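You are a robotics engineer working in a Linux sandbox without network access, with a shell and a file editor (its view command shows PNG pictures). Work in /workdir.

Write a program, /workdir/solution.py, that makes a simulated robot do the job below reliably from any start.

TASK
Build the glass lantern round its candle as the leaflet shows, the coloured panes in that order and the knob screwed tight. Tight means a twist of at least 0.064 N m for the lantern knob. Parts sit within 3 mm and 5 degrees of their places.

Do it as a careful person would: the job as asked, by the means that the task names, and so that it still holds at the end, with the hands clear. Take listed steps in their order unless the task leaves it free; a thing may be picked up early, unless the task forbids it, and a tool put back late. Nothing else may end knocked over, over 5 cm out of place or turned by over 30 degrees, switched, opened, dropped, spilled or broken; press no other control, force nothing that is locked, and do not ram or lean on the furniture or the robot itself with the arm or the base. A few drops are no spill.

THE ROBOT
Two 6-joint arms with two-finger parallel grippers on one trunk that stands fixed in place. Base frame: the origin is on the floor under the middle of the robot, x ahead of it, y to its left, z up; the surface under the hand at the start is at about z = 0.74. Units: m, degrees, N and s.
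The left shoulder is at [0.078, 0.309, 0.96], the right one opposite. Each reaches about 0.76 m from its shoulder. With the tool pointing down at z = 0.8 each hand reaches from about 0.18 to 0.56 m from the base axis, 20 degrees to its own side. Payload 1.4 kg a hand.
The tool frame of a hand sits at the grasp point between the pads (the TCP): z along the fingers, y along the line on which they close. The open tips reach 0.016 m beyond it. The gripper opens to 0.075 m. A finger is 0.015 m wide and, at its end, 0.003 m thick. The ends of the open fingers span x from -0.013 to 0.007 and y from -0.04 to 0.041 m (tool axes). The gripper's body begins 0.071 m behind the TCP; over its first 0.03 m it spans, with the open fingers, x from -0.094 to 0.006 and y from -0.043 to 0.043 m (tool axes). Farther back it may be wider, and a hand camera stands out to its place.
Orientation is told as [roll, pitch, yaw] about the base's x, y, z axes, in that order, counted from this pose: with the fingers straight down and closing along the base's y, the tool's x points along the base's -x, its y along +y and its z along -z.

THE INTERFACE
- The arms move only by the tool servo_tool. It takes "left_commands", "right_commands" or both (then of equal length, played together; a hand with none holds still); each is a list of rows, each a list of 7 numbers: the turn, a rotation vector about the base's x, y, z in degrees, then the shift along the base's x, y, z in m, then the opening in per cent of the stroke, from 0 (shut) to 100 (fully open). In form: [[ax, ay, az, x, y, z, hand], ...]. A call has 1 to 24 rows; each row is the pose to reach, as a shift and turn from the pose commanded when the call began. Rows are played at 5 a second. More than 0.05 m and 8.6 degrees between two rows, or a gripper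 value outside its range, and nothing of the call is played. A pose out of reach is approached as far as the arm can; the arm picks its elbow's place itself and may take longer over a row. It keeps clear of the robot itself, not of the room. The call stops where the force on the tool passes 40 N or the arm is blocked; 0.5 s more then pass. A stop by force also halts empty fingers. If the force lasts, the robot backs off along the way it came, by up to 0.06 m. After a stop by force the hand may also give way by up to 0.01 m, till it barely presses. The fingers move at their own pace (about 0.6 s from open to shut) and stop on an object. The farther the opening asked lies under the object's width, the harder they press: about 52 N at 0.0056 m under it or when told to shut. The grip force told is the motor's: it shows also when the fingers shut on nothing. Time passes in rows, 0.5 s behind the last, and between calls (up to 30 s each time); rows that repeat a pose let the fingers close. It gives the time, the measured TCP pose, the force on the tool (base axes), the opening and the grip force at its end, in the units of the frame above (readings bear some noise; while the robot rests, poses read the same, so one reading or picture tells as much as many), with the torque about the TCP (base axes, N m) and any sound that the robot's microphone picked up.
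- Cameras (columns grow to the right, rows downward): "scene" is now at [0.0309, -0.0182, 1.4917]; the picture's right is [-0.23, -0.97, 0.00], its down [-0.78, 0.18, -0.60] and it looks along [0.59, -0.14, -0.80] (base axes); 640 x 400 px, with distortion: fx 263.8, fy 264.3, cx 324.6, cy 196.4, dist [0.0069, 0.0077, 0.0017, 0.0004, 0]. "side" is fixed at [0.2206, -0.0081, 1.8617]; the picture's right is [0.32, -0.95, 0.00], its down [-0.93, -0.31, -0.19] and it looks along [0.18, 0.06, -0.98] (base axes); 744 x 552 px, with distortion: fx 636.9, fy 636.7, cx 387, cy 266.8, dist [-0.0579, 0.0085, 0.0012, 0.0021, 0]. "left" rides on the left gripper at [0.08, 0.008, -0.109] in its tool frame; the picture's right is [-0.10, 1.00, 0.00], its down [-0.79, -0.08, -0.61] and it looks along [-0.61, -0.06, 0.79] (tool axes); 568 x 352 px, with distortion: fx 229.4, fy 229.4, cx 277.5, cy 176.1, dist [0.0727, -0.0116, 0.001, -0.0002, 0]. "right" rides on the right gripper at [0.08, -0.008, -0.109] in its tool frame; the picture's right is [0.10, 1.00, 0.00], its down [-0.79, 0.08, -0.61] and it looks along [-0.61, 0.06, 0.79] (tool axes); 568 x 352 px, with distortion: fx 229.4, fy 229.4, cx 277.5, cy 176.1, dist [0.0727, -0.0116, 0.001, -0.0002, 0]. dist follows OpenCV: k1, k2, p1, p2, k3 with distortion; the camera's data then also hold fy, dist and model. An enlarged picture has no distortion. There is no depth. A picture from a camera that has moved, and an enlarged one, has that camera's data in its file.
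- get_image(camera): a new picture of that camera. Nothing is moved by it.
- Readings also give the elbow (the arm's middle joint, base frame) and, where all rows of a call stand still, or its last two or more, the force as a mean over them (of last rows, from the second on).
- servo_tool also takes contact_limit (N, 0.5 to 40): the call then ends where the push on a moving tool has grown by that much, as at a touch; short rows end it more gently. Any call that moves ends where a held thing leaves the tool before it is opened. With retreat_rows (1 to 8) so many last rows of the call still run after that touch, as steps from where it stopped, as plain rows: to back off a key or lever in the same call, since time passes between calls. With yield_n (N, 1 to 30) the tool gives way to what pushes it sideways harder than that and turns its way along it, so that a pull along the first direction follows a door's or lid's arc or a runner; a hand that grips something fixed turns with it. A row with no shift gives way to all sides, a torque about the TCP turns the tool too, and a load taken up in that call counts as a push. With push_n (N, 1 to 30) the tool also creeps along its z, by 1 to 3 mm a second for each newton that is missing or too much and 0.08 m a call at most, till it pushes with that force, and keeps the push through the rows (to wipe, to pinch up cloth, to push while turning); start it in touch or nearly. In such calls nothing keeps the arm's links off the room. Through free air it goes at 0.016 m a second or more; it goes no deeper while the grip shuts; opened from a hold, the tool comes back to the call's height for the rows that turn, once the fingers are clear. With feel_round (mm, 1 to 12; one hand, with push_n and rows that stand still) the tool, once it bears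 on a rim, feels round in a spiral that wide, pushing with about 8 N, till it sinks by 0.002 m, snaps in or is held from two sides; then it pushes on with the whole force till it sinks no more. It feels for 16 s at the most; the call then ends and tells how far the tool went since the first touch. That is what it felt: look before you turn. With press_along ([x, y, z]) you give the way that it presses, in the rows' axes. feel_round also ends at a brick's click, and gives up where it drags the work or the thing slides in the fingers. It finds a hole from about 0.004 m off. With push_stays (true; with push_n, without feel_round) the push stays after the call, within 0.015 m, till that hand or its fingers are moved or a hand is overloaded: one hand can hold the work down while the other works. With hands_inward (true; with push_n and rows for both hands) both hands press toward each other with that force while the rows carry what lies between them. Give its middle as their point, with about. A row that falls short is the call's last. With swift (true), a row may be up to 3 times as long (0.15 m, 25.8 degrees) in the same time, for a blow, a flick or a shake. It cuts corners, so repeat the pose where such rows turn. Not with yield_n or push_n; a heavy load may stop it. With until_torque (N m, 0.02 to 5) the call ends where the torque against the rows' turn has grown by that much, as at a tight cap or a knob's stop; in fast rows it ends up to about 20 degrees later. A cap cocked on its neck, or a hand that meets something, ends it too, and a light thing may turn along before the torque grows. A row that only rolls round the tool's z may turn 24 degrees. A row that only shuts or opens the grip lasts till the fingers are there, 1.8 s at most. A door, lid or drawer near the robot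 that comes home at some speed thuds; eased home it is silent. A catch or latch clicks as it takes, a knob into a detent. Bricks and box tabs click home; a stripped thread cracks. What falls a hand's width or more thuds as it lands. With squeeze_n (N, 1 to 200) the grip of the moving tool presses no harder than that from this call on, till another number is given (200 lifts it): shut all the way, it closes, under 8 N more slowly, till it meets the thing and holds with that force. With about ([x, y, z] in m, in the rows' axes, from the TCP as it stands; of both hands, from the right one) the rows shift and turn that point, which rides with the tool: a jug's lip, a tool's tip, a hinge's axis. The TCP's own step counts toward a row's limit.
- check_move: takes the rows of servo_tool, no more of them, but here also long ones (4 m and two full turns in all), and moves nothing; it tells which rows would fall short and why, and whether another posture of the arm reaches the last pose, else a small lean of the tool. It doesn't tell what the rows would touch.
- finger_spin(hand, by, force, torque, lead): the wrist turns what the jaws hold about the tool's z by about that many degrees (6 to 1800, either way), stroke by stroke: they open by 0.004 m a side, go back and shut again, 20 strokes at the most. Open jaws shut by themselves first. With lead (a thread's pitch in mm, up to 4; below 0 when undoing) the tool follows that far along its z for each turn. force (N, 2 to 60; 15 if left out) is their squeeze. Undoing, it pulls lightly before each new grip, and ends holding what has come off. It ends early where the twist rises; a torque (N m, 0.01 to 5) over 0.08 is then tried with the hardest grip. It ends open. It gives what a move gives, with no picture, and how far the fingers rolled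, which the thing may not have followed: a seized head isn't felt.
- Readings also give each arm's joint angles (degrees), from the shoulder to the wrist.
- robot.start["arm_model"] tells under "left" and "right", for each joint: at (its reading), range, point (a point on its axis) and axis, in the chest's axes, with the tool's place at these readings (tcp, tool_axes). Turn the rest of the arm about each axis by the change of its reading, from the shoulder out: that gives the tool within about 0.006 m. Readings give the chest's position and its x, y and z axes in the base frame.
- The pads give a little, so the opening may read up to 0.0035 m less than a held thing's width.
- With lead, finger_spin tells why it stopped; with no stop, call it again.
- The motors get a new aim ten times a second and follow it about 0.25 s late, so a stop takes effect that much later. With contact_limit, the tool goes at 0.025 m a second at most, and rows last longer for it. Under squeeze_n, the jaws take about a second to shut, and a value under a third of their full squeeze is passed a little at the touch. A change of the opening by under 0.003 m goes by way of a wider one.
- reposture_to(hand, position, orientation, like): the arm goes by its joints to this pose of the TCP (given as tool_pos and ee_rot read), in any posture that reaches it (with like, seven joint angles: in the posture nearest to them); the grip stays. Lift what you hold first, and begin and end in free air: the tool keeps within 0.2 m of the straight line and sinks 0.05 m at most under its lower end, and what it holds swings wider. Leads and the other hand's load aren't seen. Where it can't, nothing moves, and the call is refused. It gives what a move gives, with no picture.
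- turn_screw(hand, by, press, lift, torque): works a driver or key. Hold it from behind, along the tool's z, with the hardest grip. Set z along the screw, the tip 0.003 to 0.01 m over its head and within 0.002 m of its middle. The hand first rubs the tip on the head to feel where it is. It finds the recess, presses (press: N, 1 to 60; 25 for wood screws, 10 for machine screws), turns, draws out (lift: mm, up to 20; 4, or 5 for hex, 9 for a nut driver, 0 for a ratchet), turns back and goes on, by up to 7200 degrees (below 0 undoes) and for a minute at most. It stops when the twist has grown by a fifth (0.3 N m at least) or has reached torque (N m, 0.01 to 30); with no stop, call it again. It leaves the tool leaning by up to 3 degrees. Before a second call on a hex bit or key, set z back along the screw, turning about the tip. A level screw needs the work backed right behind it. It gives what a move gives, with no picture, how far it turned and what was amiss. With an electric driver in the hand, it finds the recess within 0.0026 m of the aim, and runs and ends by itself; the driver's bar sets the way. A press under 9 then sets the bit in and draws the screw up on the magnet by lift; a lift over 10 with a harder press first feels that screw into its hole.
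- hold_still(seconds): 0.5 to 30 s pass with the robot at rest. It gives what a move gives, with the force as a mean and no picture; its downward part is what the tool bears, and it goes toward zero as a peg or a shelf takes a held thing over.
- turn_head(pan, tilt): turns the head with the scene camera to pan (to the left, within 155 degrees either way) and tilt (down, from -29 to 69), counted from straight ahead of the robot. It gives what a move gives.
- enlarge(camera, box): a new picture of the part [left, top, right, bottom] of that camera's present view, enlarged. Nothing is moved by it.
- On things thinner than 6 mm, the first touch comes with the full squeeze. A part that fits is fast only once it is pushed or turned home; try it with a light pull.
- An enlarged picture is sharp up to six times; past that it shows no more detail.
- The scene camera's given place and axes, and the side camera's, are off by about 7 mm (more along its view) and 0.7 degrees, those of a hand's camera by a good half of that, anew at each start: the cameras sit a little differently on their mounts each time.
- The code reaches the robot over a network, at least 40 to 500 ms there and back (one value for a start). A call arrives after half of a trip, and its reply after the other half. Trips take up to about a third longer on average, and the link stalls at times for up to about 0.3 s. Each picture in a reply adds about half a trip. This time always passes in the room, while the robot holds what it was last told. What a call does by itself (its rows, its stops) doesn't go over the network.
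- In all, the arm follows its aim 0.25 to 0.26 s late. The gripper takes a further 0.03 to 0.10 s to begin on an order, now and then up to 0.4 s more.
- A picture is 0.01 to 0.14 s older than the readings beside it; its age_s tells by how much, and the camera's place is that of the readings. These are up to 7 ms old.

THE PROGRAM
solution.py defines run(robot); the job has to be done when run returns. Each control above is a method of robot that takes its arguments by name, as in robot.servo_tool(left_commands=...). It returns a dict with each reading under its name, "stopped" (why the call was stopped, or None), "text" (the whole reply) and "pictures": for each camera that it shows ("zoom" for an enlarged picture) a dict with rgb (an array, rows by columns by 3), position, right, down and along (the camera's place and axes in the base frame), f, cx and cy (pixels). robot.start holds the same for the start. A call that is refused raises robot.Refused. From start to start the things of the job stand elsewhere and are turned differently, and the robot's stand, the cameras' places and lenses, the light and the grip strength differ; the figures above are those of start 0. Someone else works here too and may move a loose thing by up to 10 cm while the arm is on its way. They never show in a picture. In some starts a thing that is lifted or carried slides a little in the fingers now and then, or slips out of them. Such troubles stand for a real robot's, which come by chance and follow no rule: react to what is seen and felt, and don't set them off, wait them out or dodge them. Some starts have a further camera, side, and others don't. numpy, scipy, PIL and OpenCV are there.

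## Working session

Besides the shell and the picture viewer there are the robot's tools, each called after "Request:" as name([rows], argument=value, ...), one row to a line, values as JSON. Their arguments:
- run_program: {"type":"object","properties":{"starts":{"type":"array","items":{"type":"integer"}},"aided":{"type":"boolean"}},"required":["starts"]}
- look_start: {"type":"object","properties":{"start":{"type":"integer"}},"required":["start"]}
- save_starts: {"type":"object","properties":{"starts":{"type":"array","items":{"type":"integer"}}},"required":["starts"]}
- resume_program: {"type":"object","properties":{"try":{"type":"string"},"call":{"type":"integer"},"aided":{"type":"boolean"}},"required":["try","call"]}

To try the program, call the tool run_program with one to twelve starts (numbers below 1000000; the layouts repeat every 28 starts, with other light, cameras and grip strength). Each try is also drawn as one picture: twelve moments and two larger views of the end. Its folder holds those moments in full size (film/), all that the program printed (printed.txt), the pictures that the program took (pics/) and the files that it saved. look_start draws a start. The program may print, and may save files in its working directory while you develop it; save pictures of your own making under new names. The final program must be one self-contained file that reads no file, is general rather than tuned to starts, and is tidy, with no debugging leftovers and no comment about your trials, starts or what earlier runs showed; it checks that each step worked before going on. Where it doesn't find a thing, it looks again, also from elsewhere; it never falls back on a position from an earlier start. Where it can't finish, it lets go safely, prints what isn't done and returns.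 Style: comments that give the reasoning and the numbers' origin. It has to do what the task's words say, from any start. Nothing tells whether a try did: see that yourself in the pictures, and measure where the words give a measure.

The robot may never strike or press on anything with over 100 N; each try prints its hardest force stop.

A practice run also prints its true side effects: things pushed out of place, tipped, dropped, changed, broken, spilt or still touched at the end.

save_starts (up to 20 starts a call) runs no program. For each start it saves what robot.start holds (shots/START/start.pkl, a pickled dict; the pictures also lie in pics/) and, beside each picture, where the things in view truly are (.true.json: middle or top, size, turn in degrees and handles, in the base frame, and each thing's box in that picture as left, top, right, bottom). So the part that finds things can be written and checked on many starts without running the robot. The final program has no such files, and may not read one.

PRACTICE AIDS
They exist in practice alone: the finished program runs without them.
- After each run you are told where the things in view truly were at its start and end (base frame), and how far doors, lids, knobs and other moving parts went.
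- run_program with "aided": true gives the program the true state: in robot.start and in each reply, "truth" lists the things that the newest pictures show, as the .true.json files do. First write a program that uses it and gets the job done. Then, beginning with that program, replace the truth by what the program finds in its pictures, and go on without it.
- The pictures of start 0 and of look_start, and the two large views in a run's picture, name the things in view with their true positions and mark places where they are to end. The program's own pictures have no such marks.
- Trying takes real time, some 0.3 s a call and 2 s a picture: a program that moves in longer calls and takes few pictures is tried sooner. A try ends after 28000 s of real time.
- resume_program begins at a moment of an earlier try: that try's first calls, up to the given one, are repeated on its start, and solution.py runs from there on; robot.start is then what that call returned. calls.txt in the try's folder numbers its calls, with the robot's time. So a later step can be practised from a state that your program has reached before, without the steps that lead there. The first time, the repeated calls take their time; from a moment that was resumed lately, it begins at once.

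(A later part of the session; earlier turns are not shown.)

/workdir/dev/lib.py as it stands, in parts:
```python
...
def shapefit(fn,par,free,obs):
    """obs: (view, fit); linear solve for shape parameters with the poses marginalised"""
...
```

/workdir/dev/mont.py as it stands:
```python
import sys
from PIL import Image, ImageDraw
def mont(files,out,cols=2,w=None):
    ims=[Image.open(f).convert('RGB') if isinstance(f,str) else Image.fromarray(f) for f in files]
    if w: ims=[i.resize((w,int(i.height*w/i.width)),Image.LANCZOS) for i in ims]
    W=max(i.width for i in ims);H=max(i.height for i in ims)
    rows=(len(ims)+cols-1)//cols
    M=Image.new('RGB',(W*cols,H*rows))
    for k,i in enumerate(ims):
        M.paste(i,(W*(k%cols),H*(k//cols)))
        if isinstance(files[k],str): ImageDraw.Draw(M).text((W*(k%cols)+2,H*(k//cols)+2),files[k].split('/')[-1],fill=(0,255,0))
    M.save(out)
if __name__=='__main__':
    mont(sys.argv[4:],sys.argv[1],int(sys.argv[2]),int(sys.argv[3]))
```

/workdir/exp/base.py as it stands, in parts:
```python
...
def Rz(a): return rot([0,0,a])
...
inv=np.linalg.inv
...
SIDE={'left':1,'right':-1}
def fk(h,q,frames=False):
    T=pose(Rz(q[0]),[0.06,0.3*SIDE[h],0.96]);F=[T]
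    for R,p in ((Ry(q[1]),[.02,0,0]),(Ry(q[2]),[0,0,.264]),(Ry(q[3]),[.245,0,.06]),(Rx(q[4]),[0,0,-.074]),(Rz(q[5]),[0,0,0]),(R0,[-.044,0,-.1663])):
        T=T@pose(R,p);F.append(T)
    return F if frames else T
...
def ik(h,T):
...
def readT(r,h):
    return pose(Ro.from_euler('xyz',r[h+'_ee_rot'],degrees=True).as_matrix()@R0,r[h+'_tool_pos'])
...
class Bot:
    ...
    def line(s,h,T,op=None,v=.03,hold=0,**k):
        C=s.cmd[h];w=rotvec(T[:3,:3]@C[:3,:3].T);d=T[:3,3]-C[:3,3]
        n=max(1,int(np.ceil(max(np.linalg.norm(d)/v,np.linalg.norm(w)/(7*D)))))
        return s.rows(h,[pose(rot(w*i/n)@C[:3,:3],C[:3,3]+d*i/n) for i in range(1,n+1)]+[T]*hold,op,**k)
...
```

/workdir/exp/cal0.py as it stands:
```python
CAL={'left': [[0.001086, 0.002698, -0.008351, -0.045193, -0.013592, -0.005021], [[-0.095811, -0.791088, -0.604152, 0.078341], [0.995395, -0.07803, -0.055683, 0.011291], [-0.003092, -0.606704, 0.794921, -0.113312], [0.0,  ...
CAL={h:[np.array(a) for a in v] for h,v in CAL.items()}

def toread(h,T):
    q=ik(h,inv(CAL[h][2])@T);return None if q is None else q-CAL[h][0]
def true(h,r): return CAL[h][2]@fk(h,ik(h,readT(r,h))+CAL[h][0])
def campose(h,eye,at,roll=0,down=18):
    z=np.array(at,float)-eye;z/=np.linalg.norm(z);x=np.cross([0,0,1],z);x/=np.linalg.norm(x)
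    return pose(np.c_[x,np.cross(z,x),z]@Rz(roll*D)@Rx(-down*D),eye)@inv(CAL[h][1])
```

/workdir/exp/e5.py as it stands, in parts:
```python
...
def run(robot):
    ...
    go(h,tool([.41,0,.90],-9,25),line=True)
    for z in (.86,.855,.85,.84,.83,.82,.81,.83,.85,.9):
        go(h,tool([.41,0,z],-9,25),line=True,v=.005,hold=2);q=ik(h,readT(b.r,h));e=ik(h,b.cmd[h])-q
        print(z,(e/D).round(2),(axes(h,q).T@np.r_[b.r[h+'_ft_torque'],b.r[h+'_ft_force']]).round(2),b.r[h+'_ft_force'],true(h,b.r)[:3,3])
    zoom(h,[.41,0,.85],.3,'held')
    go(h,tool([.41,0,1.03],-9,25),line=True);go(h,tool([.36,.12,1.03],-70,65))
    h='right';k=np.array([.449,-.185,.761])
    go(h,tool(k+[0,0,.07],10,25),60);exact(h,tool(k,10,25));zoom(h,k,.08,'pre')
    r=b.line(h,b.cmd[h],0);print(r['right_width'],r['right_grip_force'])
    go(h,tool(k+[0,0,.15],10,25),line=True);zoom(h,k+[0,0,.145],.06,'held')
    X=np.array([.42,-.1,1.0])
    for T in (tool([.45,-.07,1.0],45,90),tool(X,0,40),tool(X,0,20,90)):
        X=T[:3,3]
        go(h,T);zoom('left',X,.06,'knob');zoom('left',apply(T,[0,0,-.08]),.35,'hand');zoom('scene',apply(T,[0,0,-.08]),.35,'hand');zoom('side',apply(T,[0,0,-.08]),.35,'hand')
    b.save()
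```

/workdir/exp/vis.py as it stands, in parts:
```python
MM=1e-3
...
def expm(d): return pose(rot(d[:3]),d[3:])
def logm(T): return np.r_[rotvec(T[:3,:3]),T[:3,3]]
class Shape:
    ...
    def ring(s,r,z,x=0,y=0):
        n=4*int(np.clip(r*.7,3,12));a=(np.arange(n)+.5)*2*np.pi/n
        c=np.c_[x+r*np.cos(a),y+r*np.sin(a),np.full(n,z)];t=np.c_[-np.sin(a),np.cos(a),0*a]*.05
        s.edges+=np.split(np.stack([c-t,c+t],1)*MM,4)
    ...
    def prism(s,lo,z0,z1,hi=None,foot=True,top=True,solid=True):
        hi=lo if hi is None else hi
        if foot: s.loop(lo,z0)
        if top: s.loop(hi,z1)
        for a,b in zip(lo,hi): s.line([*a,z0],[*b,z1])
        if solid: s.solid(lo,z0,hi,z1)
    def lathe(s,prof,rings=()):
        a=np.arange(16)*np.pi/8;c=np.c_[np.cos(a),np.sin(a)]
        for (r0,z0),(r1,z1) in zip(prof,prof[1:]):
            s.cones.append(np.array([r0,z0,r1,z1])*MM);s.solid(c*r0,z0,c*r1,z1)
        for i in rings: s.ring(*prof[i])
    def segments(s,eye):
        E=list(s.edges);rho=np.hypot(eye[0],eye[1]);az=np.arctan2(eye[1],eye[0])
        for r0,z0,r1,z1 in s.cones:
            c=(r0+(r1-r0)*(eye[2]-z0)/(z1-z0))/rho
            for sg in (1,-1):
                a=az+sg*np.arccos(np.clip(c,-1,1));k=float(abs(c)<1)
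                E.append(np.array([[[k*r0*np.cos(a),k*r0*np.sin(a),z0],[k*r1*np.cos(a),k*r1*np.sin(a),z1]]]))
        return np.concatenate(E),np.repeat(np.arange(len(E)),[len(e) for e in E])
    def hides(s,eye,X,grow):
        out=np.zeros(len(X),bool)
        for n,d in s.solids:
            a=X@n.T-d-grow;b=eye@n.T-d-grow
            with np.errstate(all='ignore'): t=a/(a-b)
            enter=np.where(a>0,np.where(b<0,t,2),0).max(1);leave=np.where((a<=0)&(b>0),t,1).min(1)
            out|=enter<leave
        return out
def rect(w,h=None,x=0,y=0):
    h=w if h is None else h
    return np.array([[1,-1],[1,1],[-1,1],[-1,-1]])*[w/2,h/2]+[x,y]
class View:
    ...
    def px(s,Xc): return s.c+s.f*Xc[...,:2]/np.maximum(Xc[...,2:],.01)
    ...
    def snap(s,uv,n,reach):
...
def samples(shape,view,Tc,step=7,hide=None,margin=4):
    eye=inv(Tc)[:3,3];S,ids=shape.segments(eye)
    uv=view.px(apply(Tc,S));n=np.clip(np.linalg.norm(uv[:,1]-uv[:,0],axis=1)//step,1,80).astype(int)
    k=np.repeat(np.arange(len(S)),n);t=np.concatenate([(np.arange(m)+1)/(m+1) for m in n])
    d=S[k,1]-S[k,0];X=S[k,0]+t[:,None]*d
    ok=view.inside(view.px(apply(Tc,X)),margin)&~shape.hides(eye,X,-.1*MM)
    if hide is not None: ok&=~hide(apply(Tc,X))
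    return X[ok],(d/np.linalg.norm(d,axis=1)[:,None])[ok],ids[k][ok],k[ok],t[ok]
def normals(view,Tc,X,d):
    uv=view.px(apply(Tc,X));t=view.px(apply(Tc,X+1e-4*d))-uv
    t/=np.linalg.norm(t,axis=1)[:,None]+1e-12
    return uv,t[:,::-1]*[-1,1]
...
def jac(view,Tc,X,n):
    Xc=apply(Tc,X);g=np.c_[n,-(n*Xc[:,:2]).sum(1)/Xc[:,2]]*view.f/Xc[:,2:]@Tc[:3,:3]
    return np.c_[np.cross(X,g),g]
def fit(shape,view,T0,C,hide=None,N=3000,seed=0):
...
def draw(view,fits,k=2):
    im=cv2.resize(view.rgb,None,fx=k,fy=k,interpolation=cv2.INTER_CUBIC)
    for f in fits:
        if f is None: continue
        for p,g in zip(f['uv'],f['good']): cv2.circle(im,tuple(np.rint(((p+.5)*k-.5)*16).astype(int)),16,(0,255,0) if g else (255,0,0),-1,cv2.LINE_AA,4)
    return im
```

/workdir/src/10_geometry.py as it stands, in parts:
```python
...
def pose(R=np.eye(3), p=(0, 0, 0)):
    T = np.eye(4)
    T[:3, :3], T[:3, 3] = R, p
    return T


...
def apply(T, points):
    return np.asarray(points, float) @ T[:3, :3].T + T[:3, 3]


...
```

View /workdir/view/a.png

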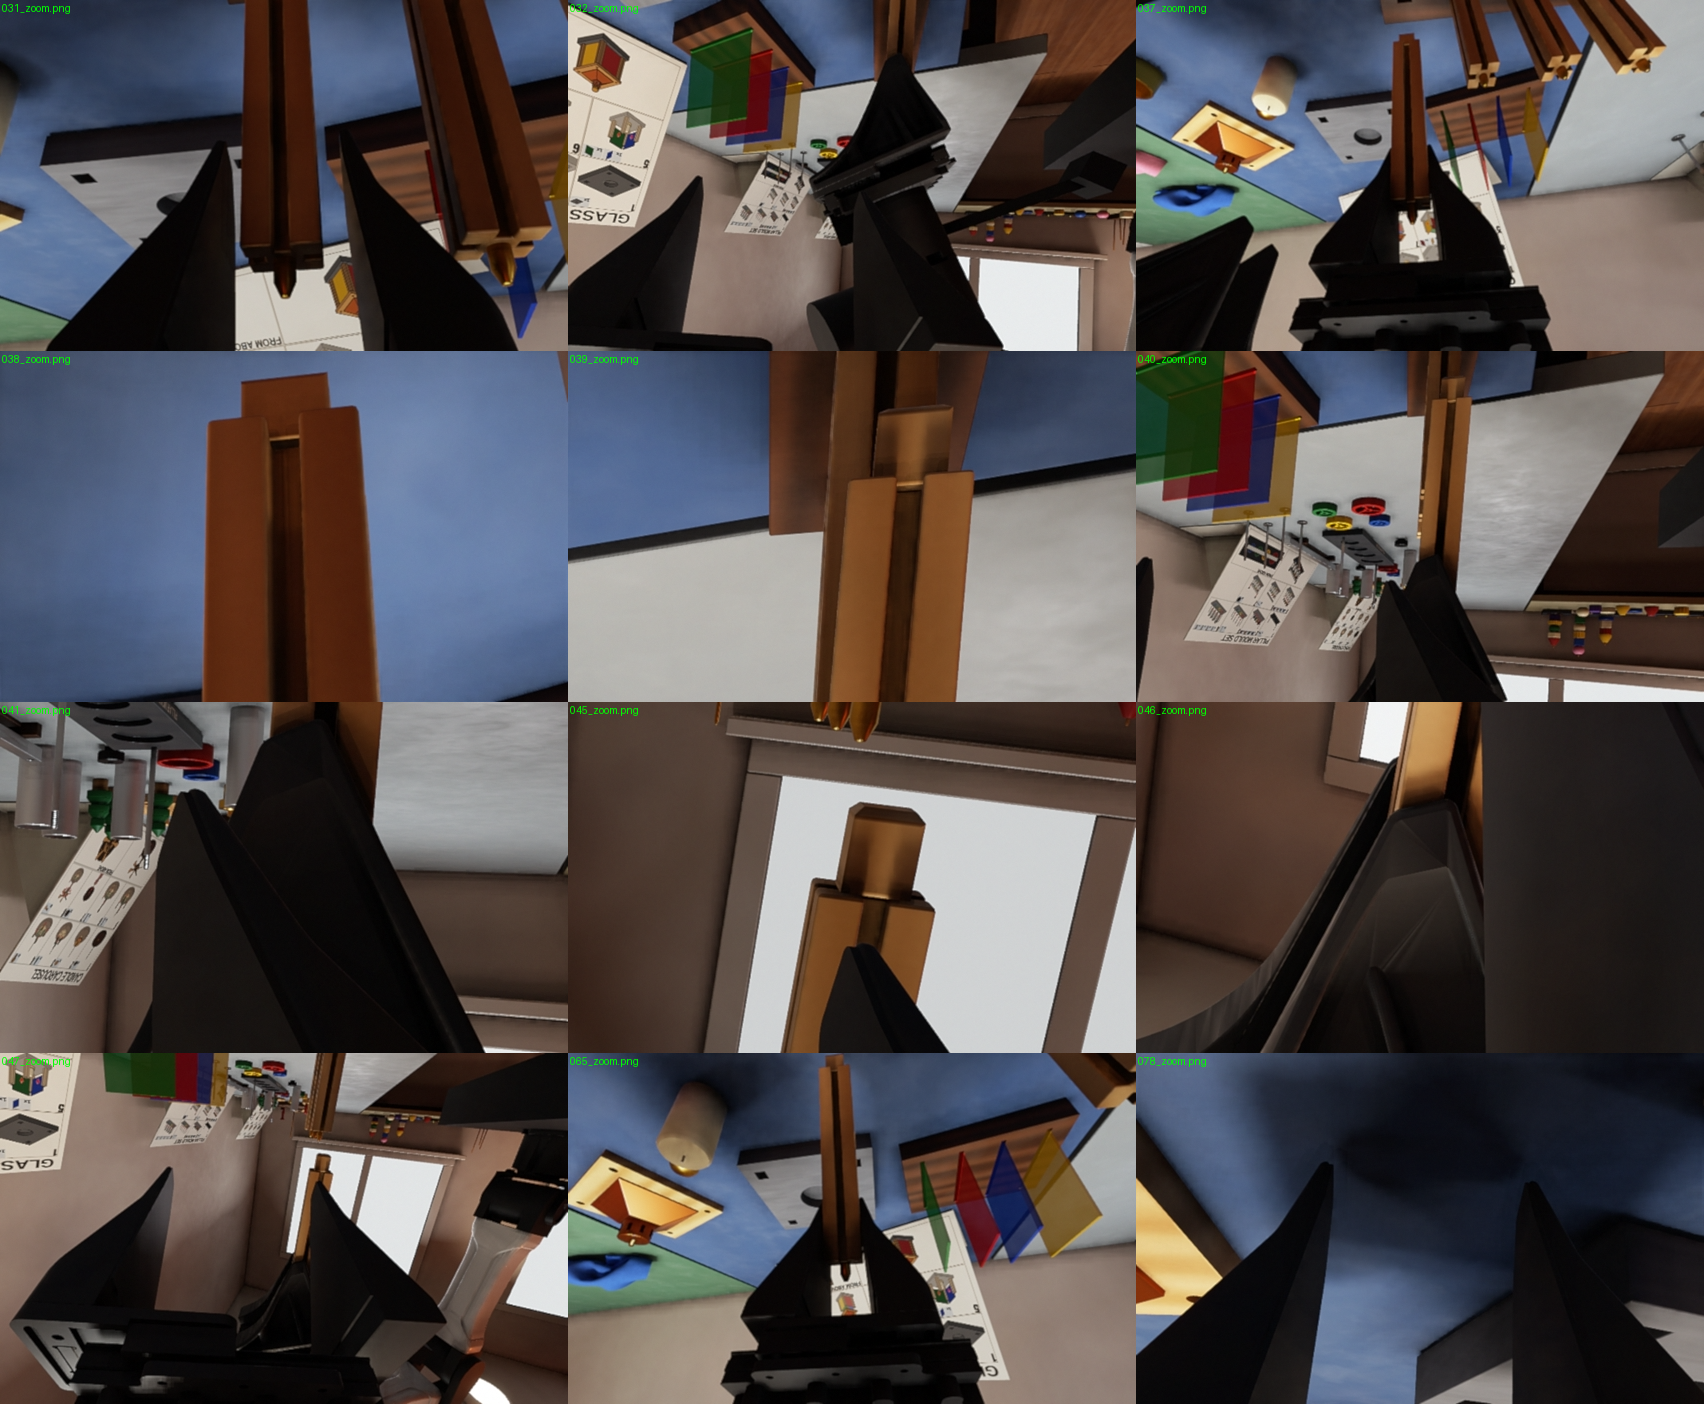

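View /workdir/view/b.png

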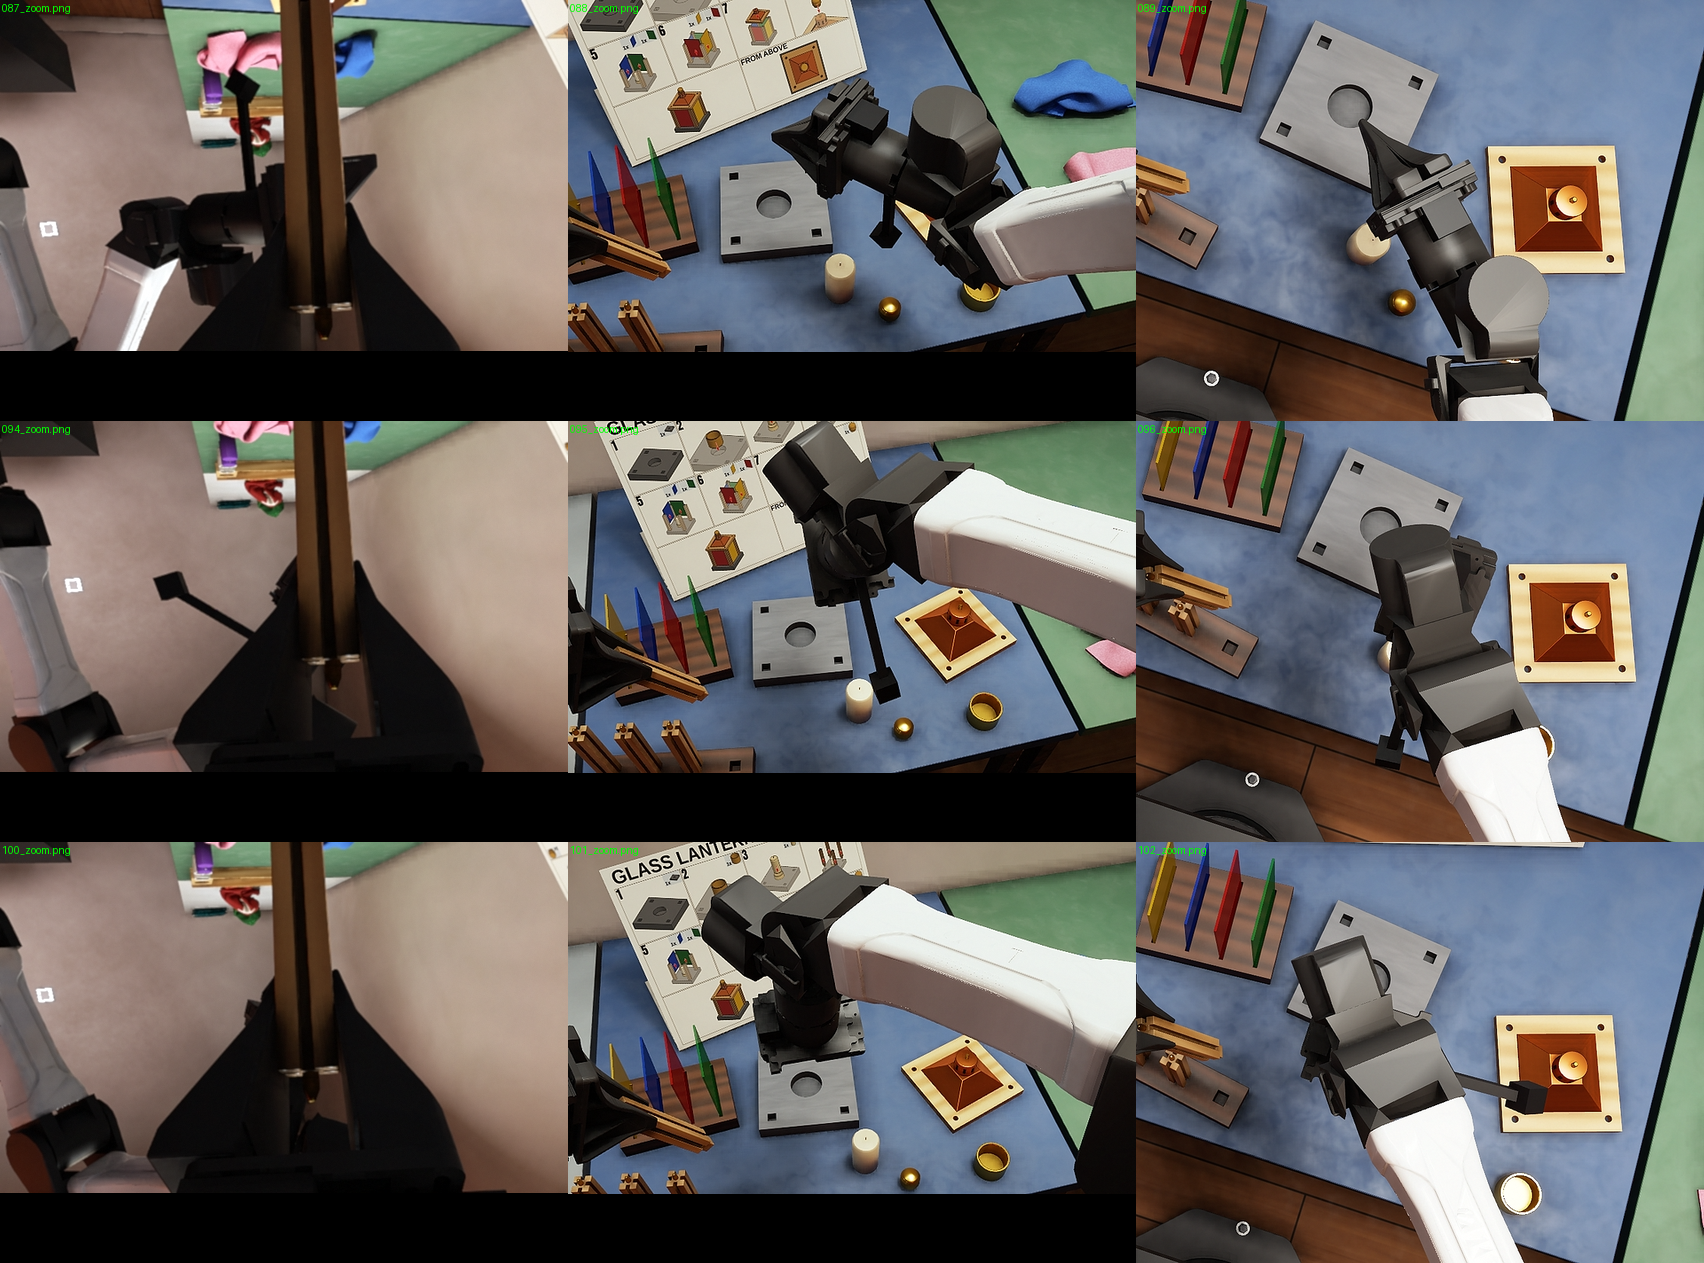

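```bash
cd /workdir && cat > dev/dims.py <<'E'
exec(open('/workdir/dev/lib.py').read());exec(open('/workdir/exp/cal0.py').read())
def true(h,r): return CAL[h][2]@fk(h,ik(h,readT(r,h))+CAL[h][0])
L=pickle.load(open('runs/010_start0/log.pkl','rb'))
Z=[e for e in L if e['kind']=='zoom']
def roof(t=8,hole=4,pitch=110,pw=96,ph=9,tw=34,th=38,cr=16,ch=62,sr=3,sh=73):
    s=Shape();s.prism(rect(140),0,t)
    for x,y in rect(pitch): s.ring(hole,t,x,y)
    s.prism(rect(pw),ph,th,rect(tw));s.lathe([(cr,th),(cr,ch)],[1]);s.lathe([(sr,ch),(sr,sh-2)]);return s
def knob(nr=11,nh=5,r=14,h=20,r2=10.5,h2=26):
    s=Shape();s.lathe([(nr,0),(nr,nh)],[0]);s.lathe([(r,nh),(r,h),(r2,h2)],[0,1,2]);return s
def cup(r=23.5,h=32,ri=21.5,r2=20,h2=30):
    s=Shape();s.lathe([(r,0),(r,h)],[0,1]);s.ring(ri,h);return s
def candle(r=19,h=67,r2=17.5,h2=70):
    s=Shape();s.lathe([(r,0),(r,h),(r2,h2)],[0,1,2]);return s
ims=[]
for fn,T,idx,free in ((roof,pose(Rz(-71*D),[.505,-.306,.74]),[0,1,2,5,6,10],'t hole pitch pw ph tw th cr ch sr'),(knob,pose(p=[.449,-.185,.74]),[3,4,8,12,13],'nr nh h r2 h2'),(cup,pose(p=[.352,-.295,.74]),[7],'h ri'),(candle,pose(p=[.4,-.121,.74]),[4,9,13],'h r2 h2')):
    import inspect
    par={k:v.default for k,v in inspect.signature(fn).parameters.items()}
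    V=[View(Z[i]['pictures']['zoom']) for i in idx];Ts=[inv(true('right',Z[i])@CAL['right'][1])@T for i in idx]
    C=np.diag([.3*D,.3*D,1*D,.0015,.0015,.001])**2
    for it in range(6):
        F=[fit(fn(**par),v,t,C) for v,t in zip(V,Ts)]
        for f in F: f['prior']=inv(C)
        par=shapefit(fn,par,free.split(),list(zip(V,F)))
    print([round(f['q'],2) for f in F]);ims+=[draw(v,[f],1) for v,f in zip(V,F)]
mont(ims,'view/a.png',3)
E
python3 dev/dims.py
```

```text
{'t': '8.20+-0.18', 'hole': '4.02+-0.03', 'pitch': '110.04+-0.06', 'pw': '95.98+-0.08', 'ph': '9.17+-0.19', 'tw': '34.02+-0.09', 'th': '38.03+-0.19', 'cr': '16.04+-0.03', 'ch': '62.03+-0.19', 'sr': '3.01+-0.07'}
{'t': '8.34+-0.19', 'hole': '4.03+-0.02', 'pitch': '109.99+-0.06', 'pw': '95.89+-0.09', 'ph': '9.31+-0.19', 'tw': '34.00+-0.08', 'th': '38.01+-0.19', 'cr': '16.06+-0.03', 'ch': '62.02+-0.20', 'sr': '3.00+-0.06'}
{'t': '8.39+-0.25', 'hole': '4.04+-0.02', 'pitch': '110.01+-0.06', 'pw': '95.88+-0.08', 'ph': '9.35+-0.26', 'tw': '34.05+-0.10', 'th': '37.88+-0.26', 'cr': '16.11+-0.04', 'ch': '61.79+-0.26', 'sr': '2.98+-0.05'}
{'t': '8.47+-0.27', 'hole': '4.05+-0.02', 'pitch': '109.99+-0.06', 'pw': '95.87+-0.08', 'ph': '9.42+-0.27', 'tw': '34.08+-0.08', 'th': '37.81+-0.27', 'cr': '16.17+-0.03', 'ch': '61.69+-0.27', 'sr': '2.93+-0.06'}
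{'t': '8.52+-0.18', 'hole': '4.06+-0.02', 'pitch': '109.99+-0.06', 'pw': '95.83+-0.08', 'ph': '9.48+-0.19', 'tw': '34.08+-0.08', 'th': '37.74+-0.19', 'cr': '16.20+-0.03', 'ch': '61.62+-0.19', 'sr': '2.91+-0.05'}
{'t': '8.59+-0.28', 'hole': '4.06+-0.02', 'pitch': '109.98+-0.06', 'pw': '95.81+-0.09', 'ph': '9.51+-0.28', 'tw': '34.15+-0.07', 'th': '37.60+-0.29', 'cr': '16.25+-0.03', 'ch': '61.53+-0.28', 'sr': '2.88+-0.06'}
[np.float64(0.79), np.float64(0.67), np.float64(0.51), np.float64(0.66), np.float64(0.52), np.float64(0.63)]
{'nr': '10.98+-0.06', 'nh': '5.18+-0.14', 'h': '20.14+-0.10', 'r2': '10.49+-0.04', 'h2': '26.03+-0.11'}
{'nr': '10.97+-0.06', 'nh': '5.29+-0.11', 'h': '20.20+-0.08', 'r2': '10.49+-0.03', 'h2': '26.03+-0.09'}
{'nr': '10.98+-0.06', 'nh': '5.37+-0.10', 'h': '20.23+-0.08', 'r2': '10.50+-0.03', 'h2': '26.01+-0.09'}
{'nr': '10.99+-0.05', 'nh': '5.40+-0.10', 'h': '20.23+-0.08', 'r2': '10.51+-0.03', 'h2': '25.99+-0.08'}
{'nr': '11.01+-0.05', 'nh': '5.42+-0.10', 'h': '20.22+-0.08', 'r2': '10.51+-0.03', 'h2': '25.96+-0.08'}
{'nr': '11.02+-0.05', 'nh': '5.46+-0.10', 'h': '20.22+-0.08', 'r2': '10.52+-0.03', 'h2': '25.94+-0.08'}
[np.float64(0.59), np.float64(0.63), np.float64(0.66), np.float64(0.66), np.float64(0.62)]
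{'h': '31.85+-0.12', 'ri': '21.43+-0.09'}
{'h': '31.76+-0.10', 'ri': '21.38+-0.08'}
{'h': '31.73+-0.09', 'ri': '21.34+-0.08'}
{'h': '31.72+-0.09', 'ri': '21.32+-0.07'}
{'h': '31.73+-0.09', 'ri': '21.30+-0.07'}
{'h': '31.74+-0.09', 'ri': '21.29+-0.07'}
[np.float64(0.74)]
{'h': '66.93+-0.16', 'r2': '17.29+-0.08', 'h2': '69.74+-0.13'}
{'h': '66.84+-0.14', 'r2': '17.18+-0.05', 'h2': '69.58+-0.12'}
{'h': '66.77+-0.13', 'r2': '17.12+-0.04', 'h2': '69.46+-0.11'}
{'h': '66.69+-0.13', 'r2': '17.09+-0.04', 'h2': '69.36+-0.11'}
{'h': '66.61+-0.13', 'r2': '17.06+-0.04', 'h2': '69.28+-0.11'}
{'h': '66.56+-0.13', 'r2': '17.05+-0.04', 'h2': '69.22+-0.11'}
[np.float64(0.84), np.float64(0.85), np.float64(0.81)]
```

View /workdir/view/a.png

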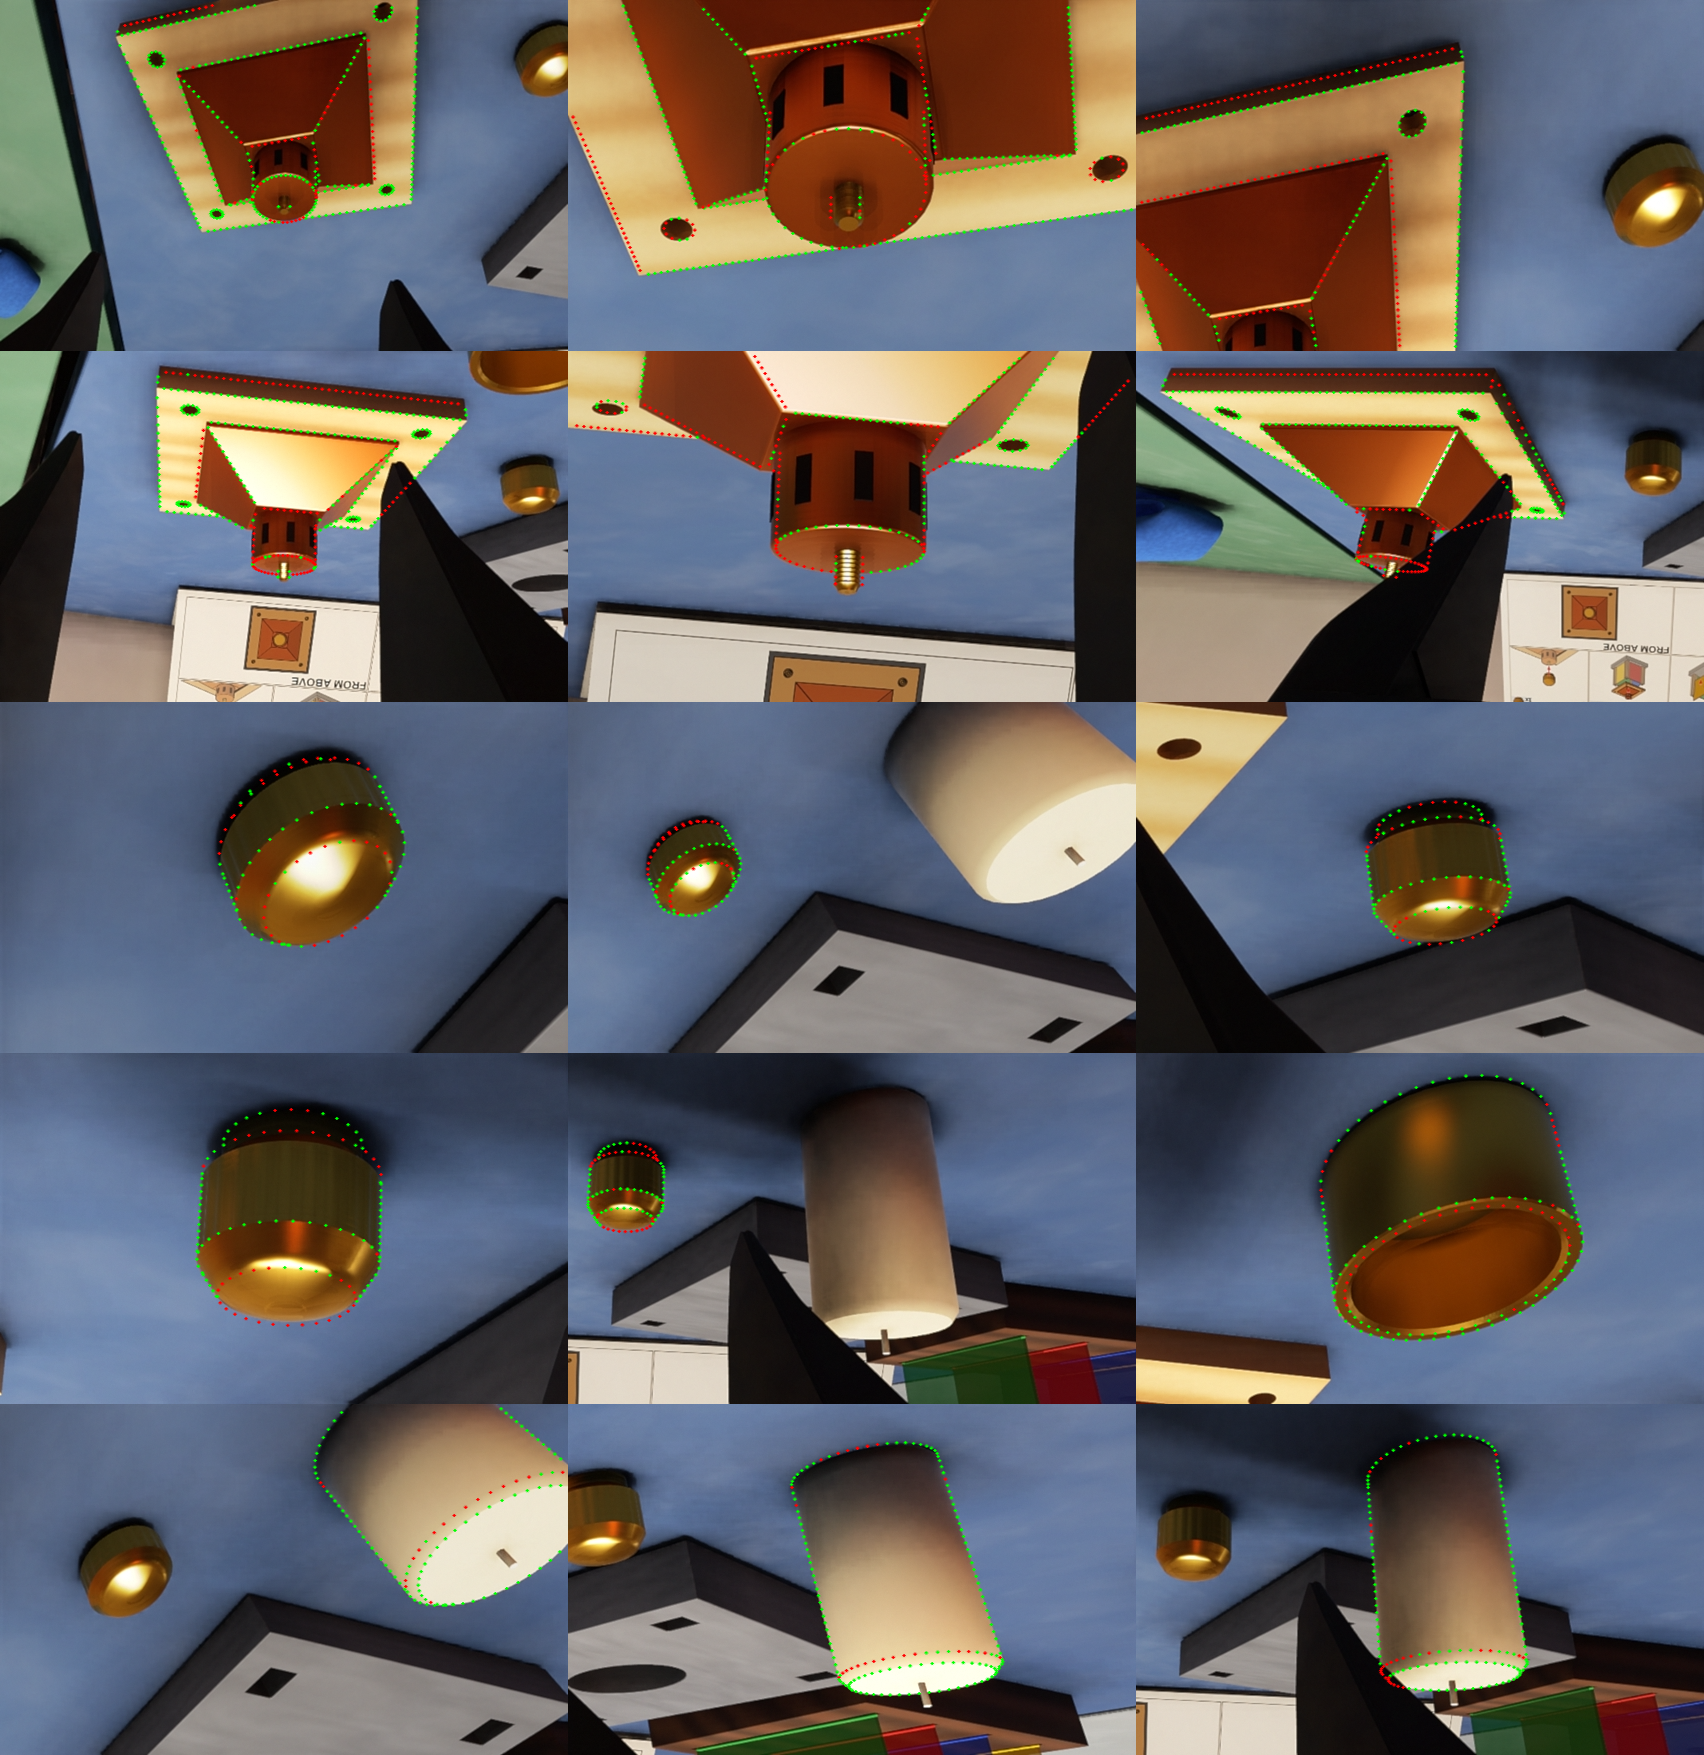

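```bash
cd /workdir && cat >> dev/lib.py <<'E'
import inspect
def bundle(fn,free,V,Ts,C,reaches=(10,10,8,8,6,6,5,4,4,3,3,2,2,2),hides=None,**kw):
    par={k:v.default for k,v in inspect.signature(fn).parameters.items()};par.update(kw);free=free.split()
    cur=[fit(fn(**par),v,t,C)['T'] for v,t in zip(V,Ts)];m=len(free);n=m+6*len(V)
    for reach in reaches:
        A=np.zeros((n,n));b=np.zeros(n);A[:m,:m]=np.eye(m)*.3;out=[]
        shapes=[fn(**par)]+[fn(**{**par,k:par[k]+.01}) for k in free]
        for i,(v,T) in enumerate(zip(V,cur)):
            X,d,ids,k,t=samples(shapes[0],v,T,4,hide=hides[i] if hides else None);uv,nn=normals(v,T,X,d);r,st=v.snap(uv,nn,reach);eye=inv(T)[:3,3]
            J=np.zeros((len(r),n));sl=slice(m+6*i,m+6*i+6);J[:,sl]=jac(v,T,X,nn)
            for j,s in enumerate(shapes[1:]):
                S,_=s.segments(eye);J[:,j]=((v.px(apply(T,S[k,0]+t[:,None]*(S[k,1]-S[k,0])))-uv)*nn).sum(1)/.01
            w=(st/(st+6))/(1+(r/(reach*.5))**2)**2/(.3**2+np.bincount(ids)[ids]*.15**2)/(reach/2)**2
            A+=J.T@(J*w[:,None]);b+=J.T@(w*r);A[sl,sl]+=inv(C);b[sl]-=inv(C)@logm(inv(Ts[i])@T)
            out.append(dict(uv=uv[::2],good=((st>0)&(abs(r)<1))[::2],T=T))
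        x=np.linalg.solve(A,b)
        for j,k in enumerate(free): par[k]+=x[j]
        cur=[T@expm(x[m+6*i:m+6*i+6]) for i,T in enumerate(cur)]
    print({k:'%.2f+-%.2f'%(par[k],e) for k,e in zip(free,np.sqrt(np.diag(inv(A))))},[round(float(f['good'].mean()),2) for f in out])
    return par,out
E
cat > dev/dims.py <<'E'
exec(open('/workdir/dev/lib.py').read());exec(open('/workdir/exp/cal0.py').read())
def true(h,r): return CAL[h][2]@fk(h,ik(h,readT(r,h))+CAL[h][0])
L=pickle.load(open('runs/010_start0/log.pkl','rb'))
Z=[e for e in L if e['kind']=='zoom']
def ring(s,r,z,x=0,y=0):
    n=32;a=(np.arange(n)+.5)*2*np.pi/n
    c=np.c_[x+r*np.cos(a),y+r*np.sin(a),np.full(n,z)];t=np.c_[-np.sin(a),np.cos(a),0*a]*.05
    s.edges+=np.split(np.stack([c-t,c+t],1)*MM,4)
Shape.ring=ring
def roof(t=12,hole=3.7,pitch=110,pw=92,ph=14,tw=32,th=40,cr=15,ch=62,sr=2.5,sh=73):
    s=Shape();s.prism(rect(140),0,t)
    for x,y in rect(pitch): s.ring(hole,t,x,y)
    s.prism(rect(pw),ph,th,rect(tw),top=False);s.lathe([(cr,th),(cr,ch)],[1]);s.lathe([(sr,ch),(sr,sh-2)]);return s
def knob(nr=11,nh=7,r=14,h=20,r2=10.5,h2=25):
    s=Shape();s.lathe([(nr,0),(nr,nh)],[0]);s.lathe([(r,nh),(r,h),(r2,h2)],[0,1,2]);return s
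def cup(r=23.5,h=32,ri=22,r2=20,h2=30):
    s=Shape();s.lathe([(r,0),(r,h)],[0,1]);s.ring(ri,h);return s
def candle(r=19,h=66,r2=17,h2=69,h0=0):
    s=Shape();s.lathe([(r,h0),(r,h),(r2,h2)],[0,2]);return s
def post(tw=12,th=14,top=140,g=4.2,c=2):
    s=Shape();s.prism(rect(tw),c,th,top=False);s.prism(rect(20),th,top)
    for k in range(4):
        for y in (-g/2,g/2): p=Rz(k*np.pi/2)@[10,y,0];s.line(p+[0,0,th],p+[0,0,top])
    return s
if __name__=='__main__':
  ims=[]
  for fn,T,idx,free in ((roof,pose(Rz(-71*D),[.505,-.306,.74]),[0,1,2,5,6,10],'t hole pitch pw ph tw cr ch sr'),(knob,pose(p=[.449,-.185,.74]),[3,4,8,12,13],'nr nh h r2 h2'),(cup,pose(p=[.352,-.295,.74]),[7],'h ri'),(candle,pose(p=[.4,-.121,.74]),[4,9,13],'h r2 h2')):
    V=[View(Z[i]['pictures']['zoom']) for i in idx];Ts=[inv(true('right',Z[i])@CAL['right'][1])@T for i in idx]
    C=np.diag([.3*D,.3*D,1*D,.0015,.0015,.001])**2
    par,F=bundle(fn,free,V,Ts,C)
    print([ (logm(inv(t)@f['T'])[3:]*1e3).round(1).tolist() for t,f in zip(Ts,F)])
    ims+=[draw(v,[f],1) for v,f in zip(V,F)]
  ims=[ims[i] for i in (1,4,9,11)]
  e=[e for e in L if e['left_grip_force']>30][0];G=inv(true('left',e))@pose(Rz(-99*D),[.351,.064,.749])
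  idx=[17,18,19,20,22,24,15];V=[View(Z[i]['pictures']['zoom']) for i in idx];Ts=[inv(true(Z[i]['cam'],Z[i])@CAL[Z[i]['cam']][1])@true('left',Z[i])@G for i in idx]
  par,F=bundle(post,'tw th top g',V,Ts,np.diag([1*D,1*D,1*D,.003,.003,.001])**2)
  print([ (logm(inv(t)@f['T'])[3:]*1e3).round(1).tolist() for t,f in zip(Ts,F)])
  ims+=[draw(V[i],[F[i]],1) for i in (0,1,2,4,6)]
  mont(ims,'view/a.png',3)
E
python3 dev/dims.py
```

```text
{'t': '11.89+-0.06', 'hole': '4.12+-0.01', 'pitch': '110.07+-0.04', 'pw': '94.18+-0.05', 'ph': '13.83+-0.07', 'tw': '35.70+-0.18', 'cr': '16.63+-0.02', 'ch': '63.77+-0.08', 'sr': '2.69+-0.02'} [0.87, 0.94, 0.79, 0.87, 0.81, 0.83]
[[2.0, -1.3, 1.4], [2.0, -1.0, 1.4], [1.9, -1.4, 1.4], [2.8, -2.7, 1.7], [2.7, -2.7, 1.8], [0.3, -2.4, 1.1]]
{'nr': '11.07+-0.02', 'nh': '7.03+-0.05', 'h': '20.17+-0.05', 'r2': '11.11+-0.02', 'h2': '24.89+-0.05'} [0.86, 0.8, 0.83, 0.9, 0.83]
[[0.3, -1.2, -0.1], [0.3, -1.2, -0.2], [-0.6, -1.9, 0.2], [-1.7, -0.6, 0.2], [-1.6, -0.7, 0.0]]
{'h': '31.76+-0.09', 'ri': '23.51+-0.04'} [0.84]
[[-2.0, -2.6, 1.1]]
{'h': '66.44+-0.16', 'r2': '17.02+-0.04', 'h2': '69.28+-0.10'} [0.98, 0.95, 0.87]
[[0.5, -0.4, 0.2], [-0.5, -1.2, -0.0], [-2.0, -0.2, 0.1]]
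{'tw': '12.09+-0.02', 'th': '15.12+-0.06', 'top': '139.91+-0.53', 'g': '4.57+-0.03'} [0.97, 0.73, 0.87, 0.69, 0.69, 0.64, 0.94]
[[0.7, 0.1, -0.5], [0.6, 0.5, -0.5], [-0.2, -1.5, -1.3], [0.8, -1.4, 0.3], [2.7, 0.2, -0.2], [4.1, 1.0, -0.8], [0.5, 0.2, 0.6]]
```

View /workdir/view/a.png

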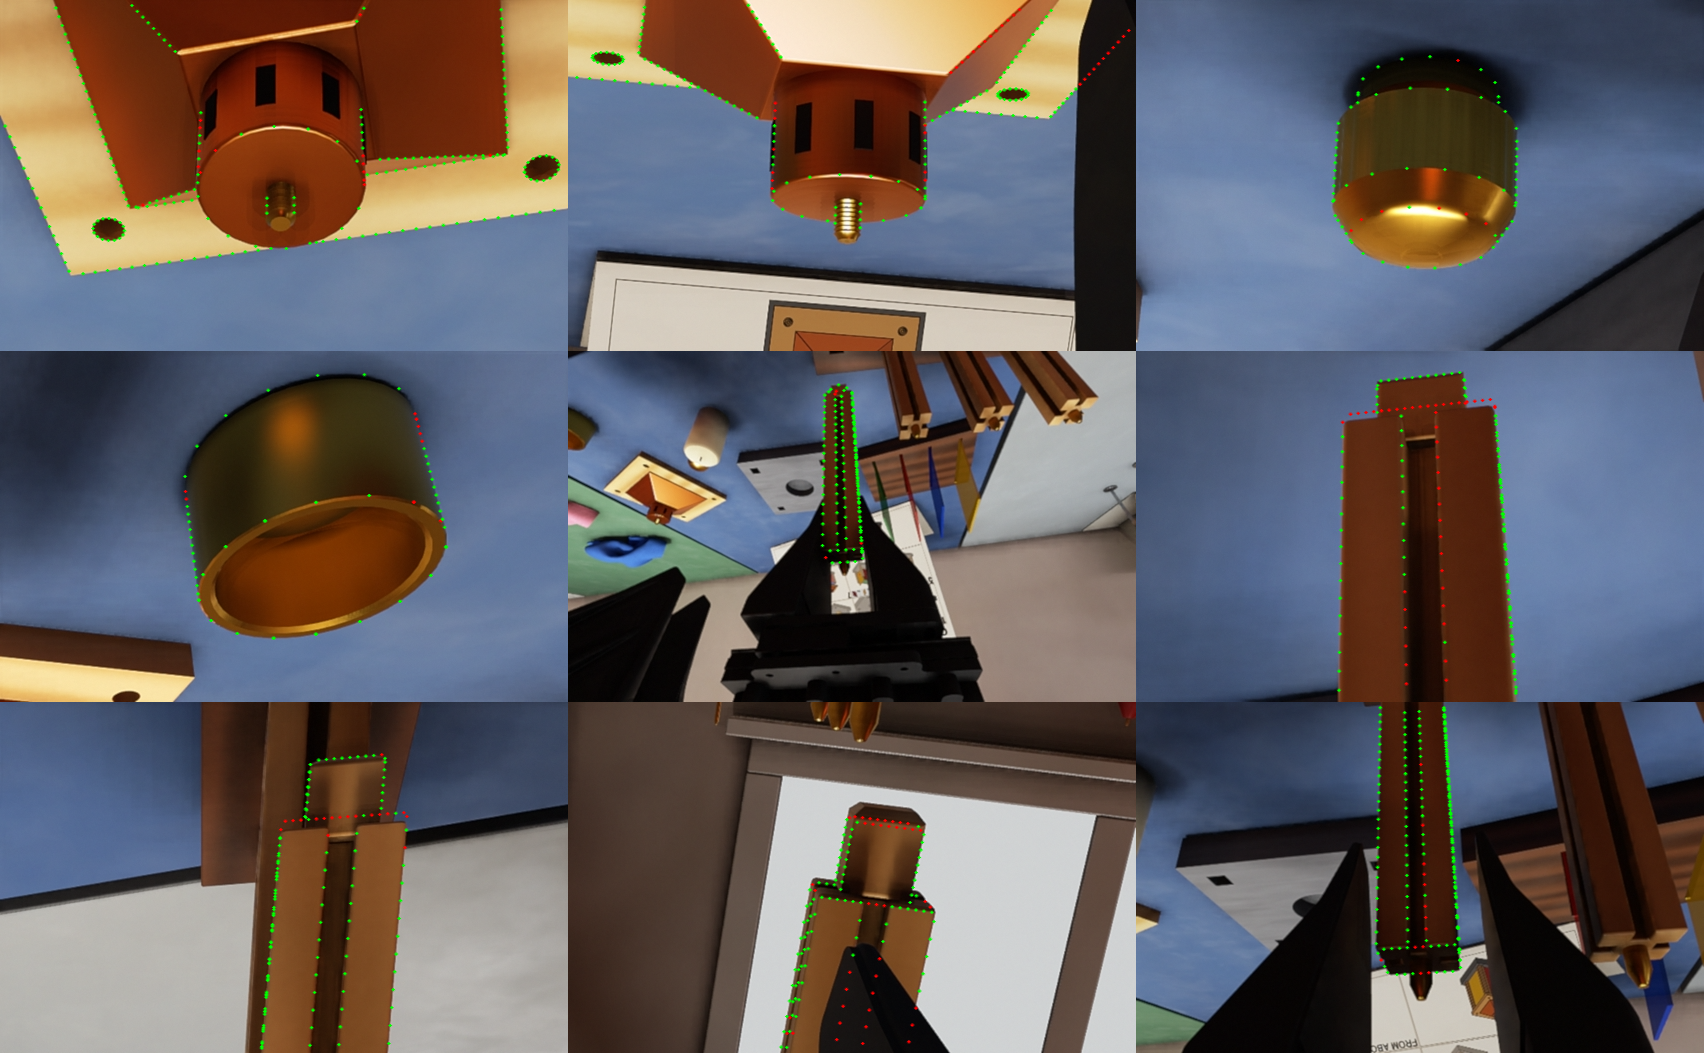

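```bash
cd /workdir
cat > dev/fing.py <<'E'
exec(open('/workdir/dev/dims.py').read().split("if __name__")[0])
def rectify(e,plane,h=None,k=4,a=(-110,30),b=(-110,30)):
    c=e['cam'];v=View(e['pictures']['zoom'])
    T=inv(CAL[c][1]) if h is None else inv(true(c,e)@CAL[c][1] if c in SIDE else v.T)@true(h,e)
    A,B=np.meshgrid(np.arange(*a,1/k),np.arange(*b,1/k));uv=v.px(apply(T,plane(A,B)*MM)).astype(np.float32)
    im=cv2.remap(v.rgb,uv[...,0],uv[...,1],cv2.INTER_CUBIC);im=(255*(im/255.)**.5).astype(np.uint8)
    st=10 if k>2 else 20
    for x in range(a[0],a[1],st): im[::3,int((x-a[0])*k)]=(255,0,0) if x==0 else (0,200,0);cv2.putText(im,str(x),(int((x-a[0])*k),10),0,.33,(255,255,0))
    for x in range(b[0],b[1],st): im[int((x-b[0])*k),::3]=(255,0,0) if x==0 else (0,200,0);cv2.putText(im,str(x),(0,int((x-b[0])*k)),0,.33,(255,255,0))
    return im
xz=lambda y:(lambda A,B:np.stack([A,A*0+y,B],-1))
yz=lambda x:(lambda A,B:np.stack([A*0+x,A,B],-1))
if __name__=='__main__':
  print(Z[26]['right_width'],Z[15]['left_width'])
  mont([rectify(Z[24],xz(-37.5)),rectify(Z[24],xz(37.5)),rectify(Z[17],yz(4),a=(-70,70)),rectify(Z[16],xz(-15),'left',2,(-160,120),(-240,40)),rectify(Z[29],xz(0),'right',2,(-160,120),(-240,40)),rectify(Z[31],yz(-44),'right',2,(-140,140),(-240,40))],'view/a.png',3)
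E
python3 dev/fing.py
```

```text
0.0452 0.0333
```

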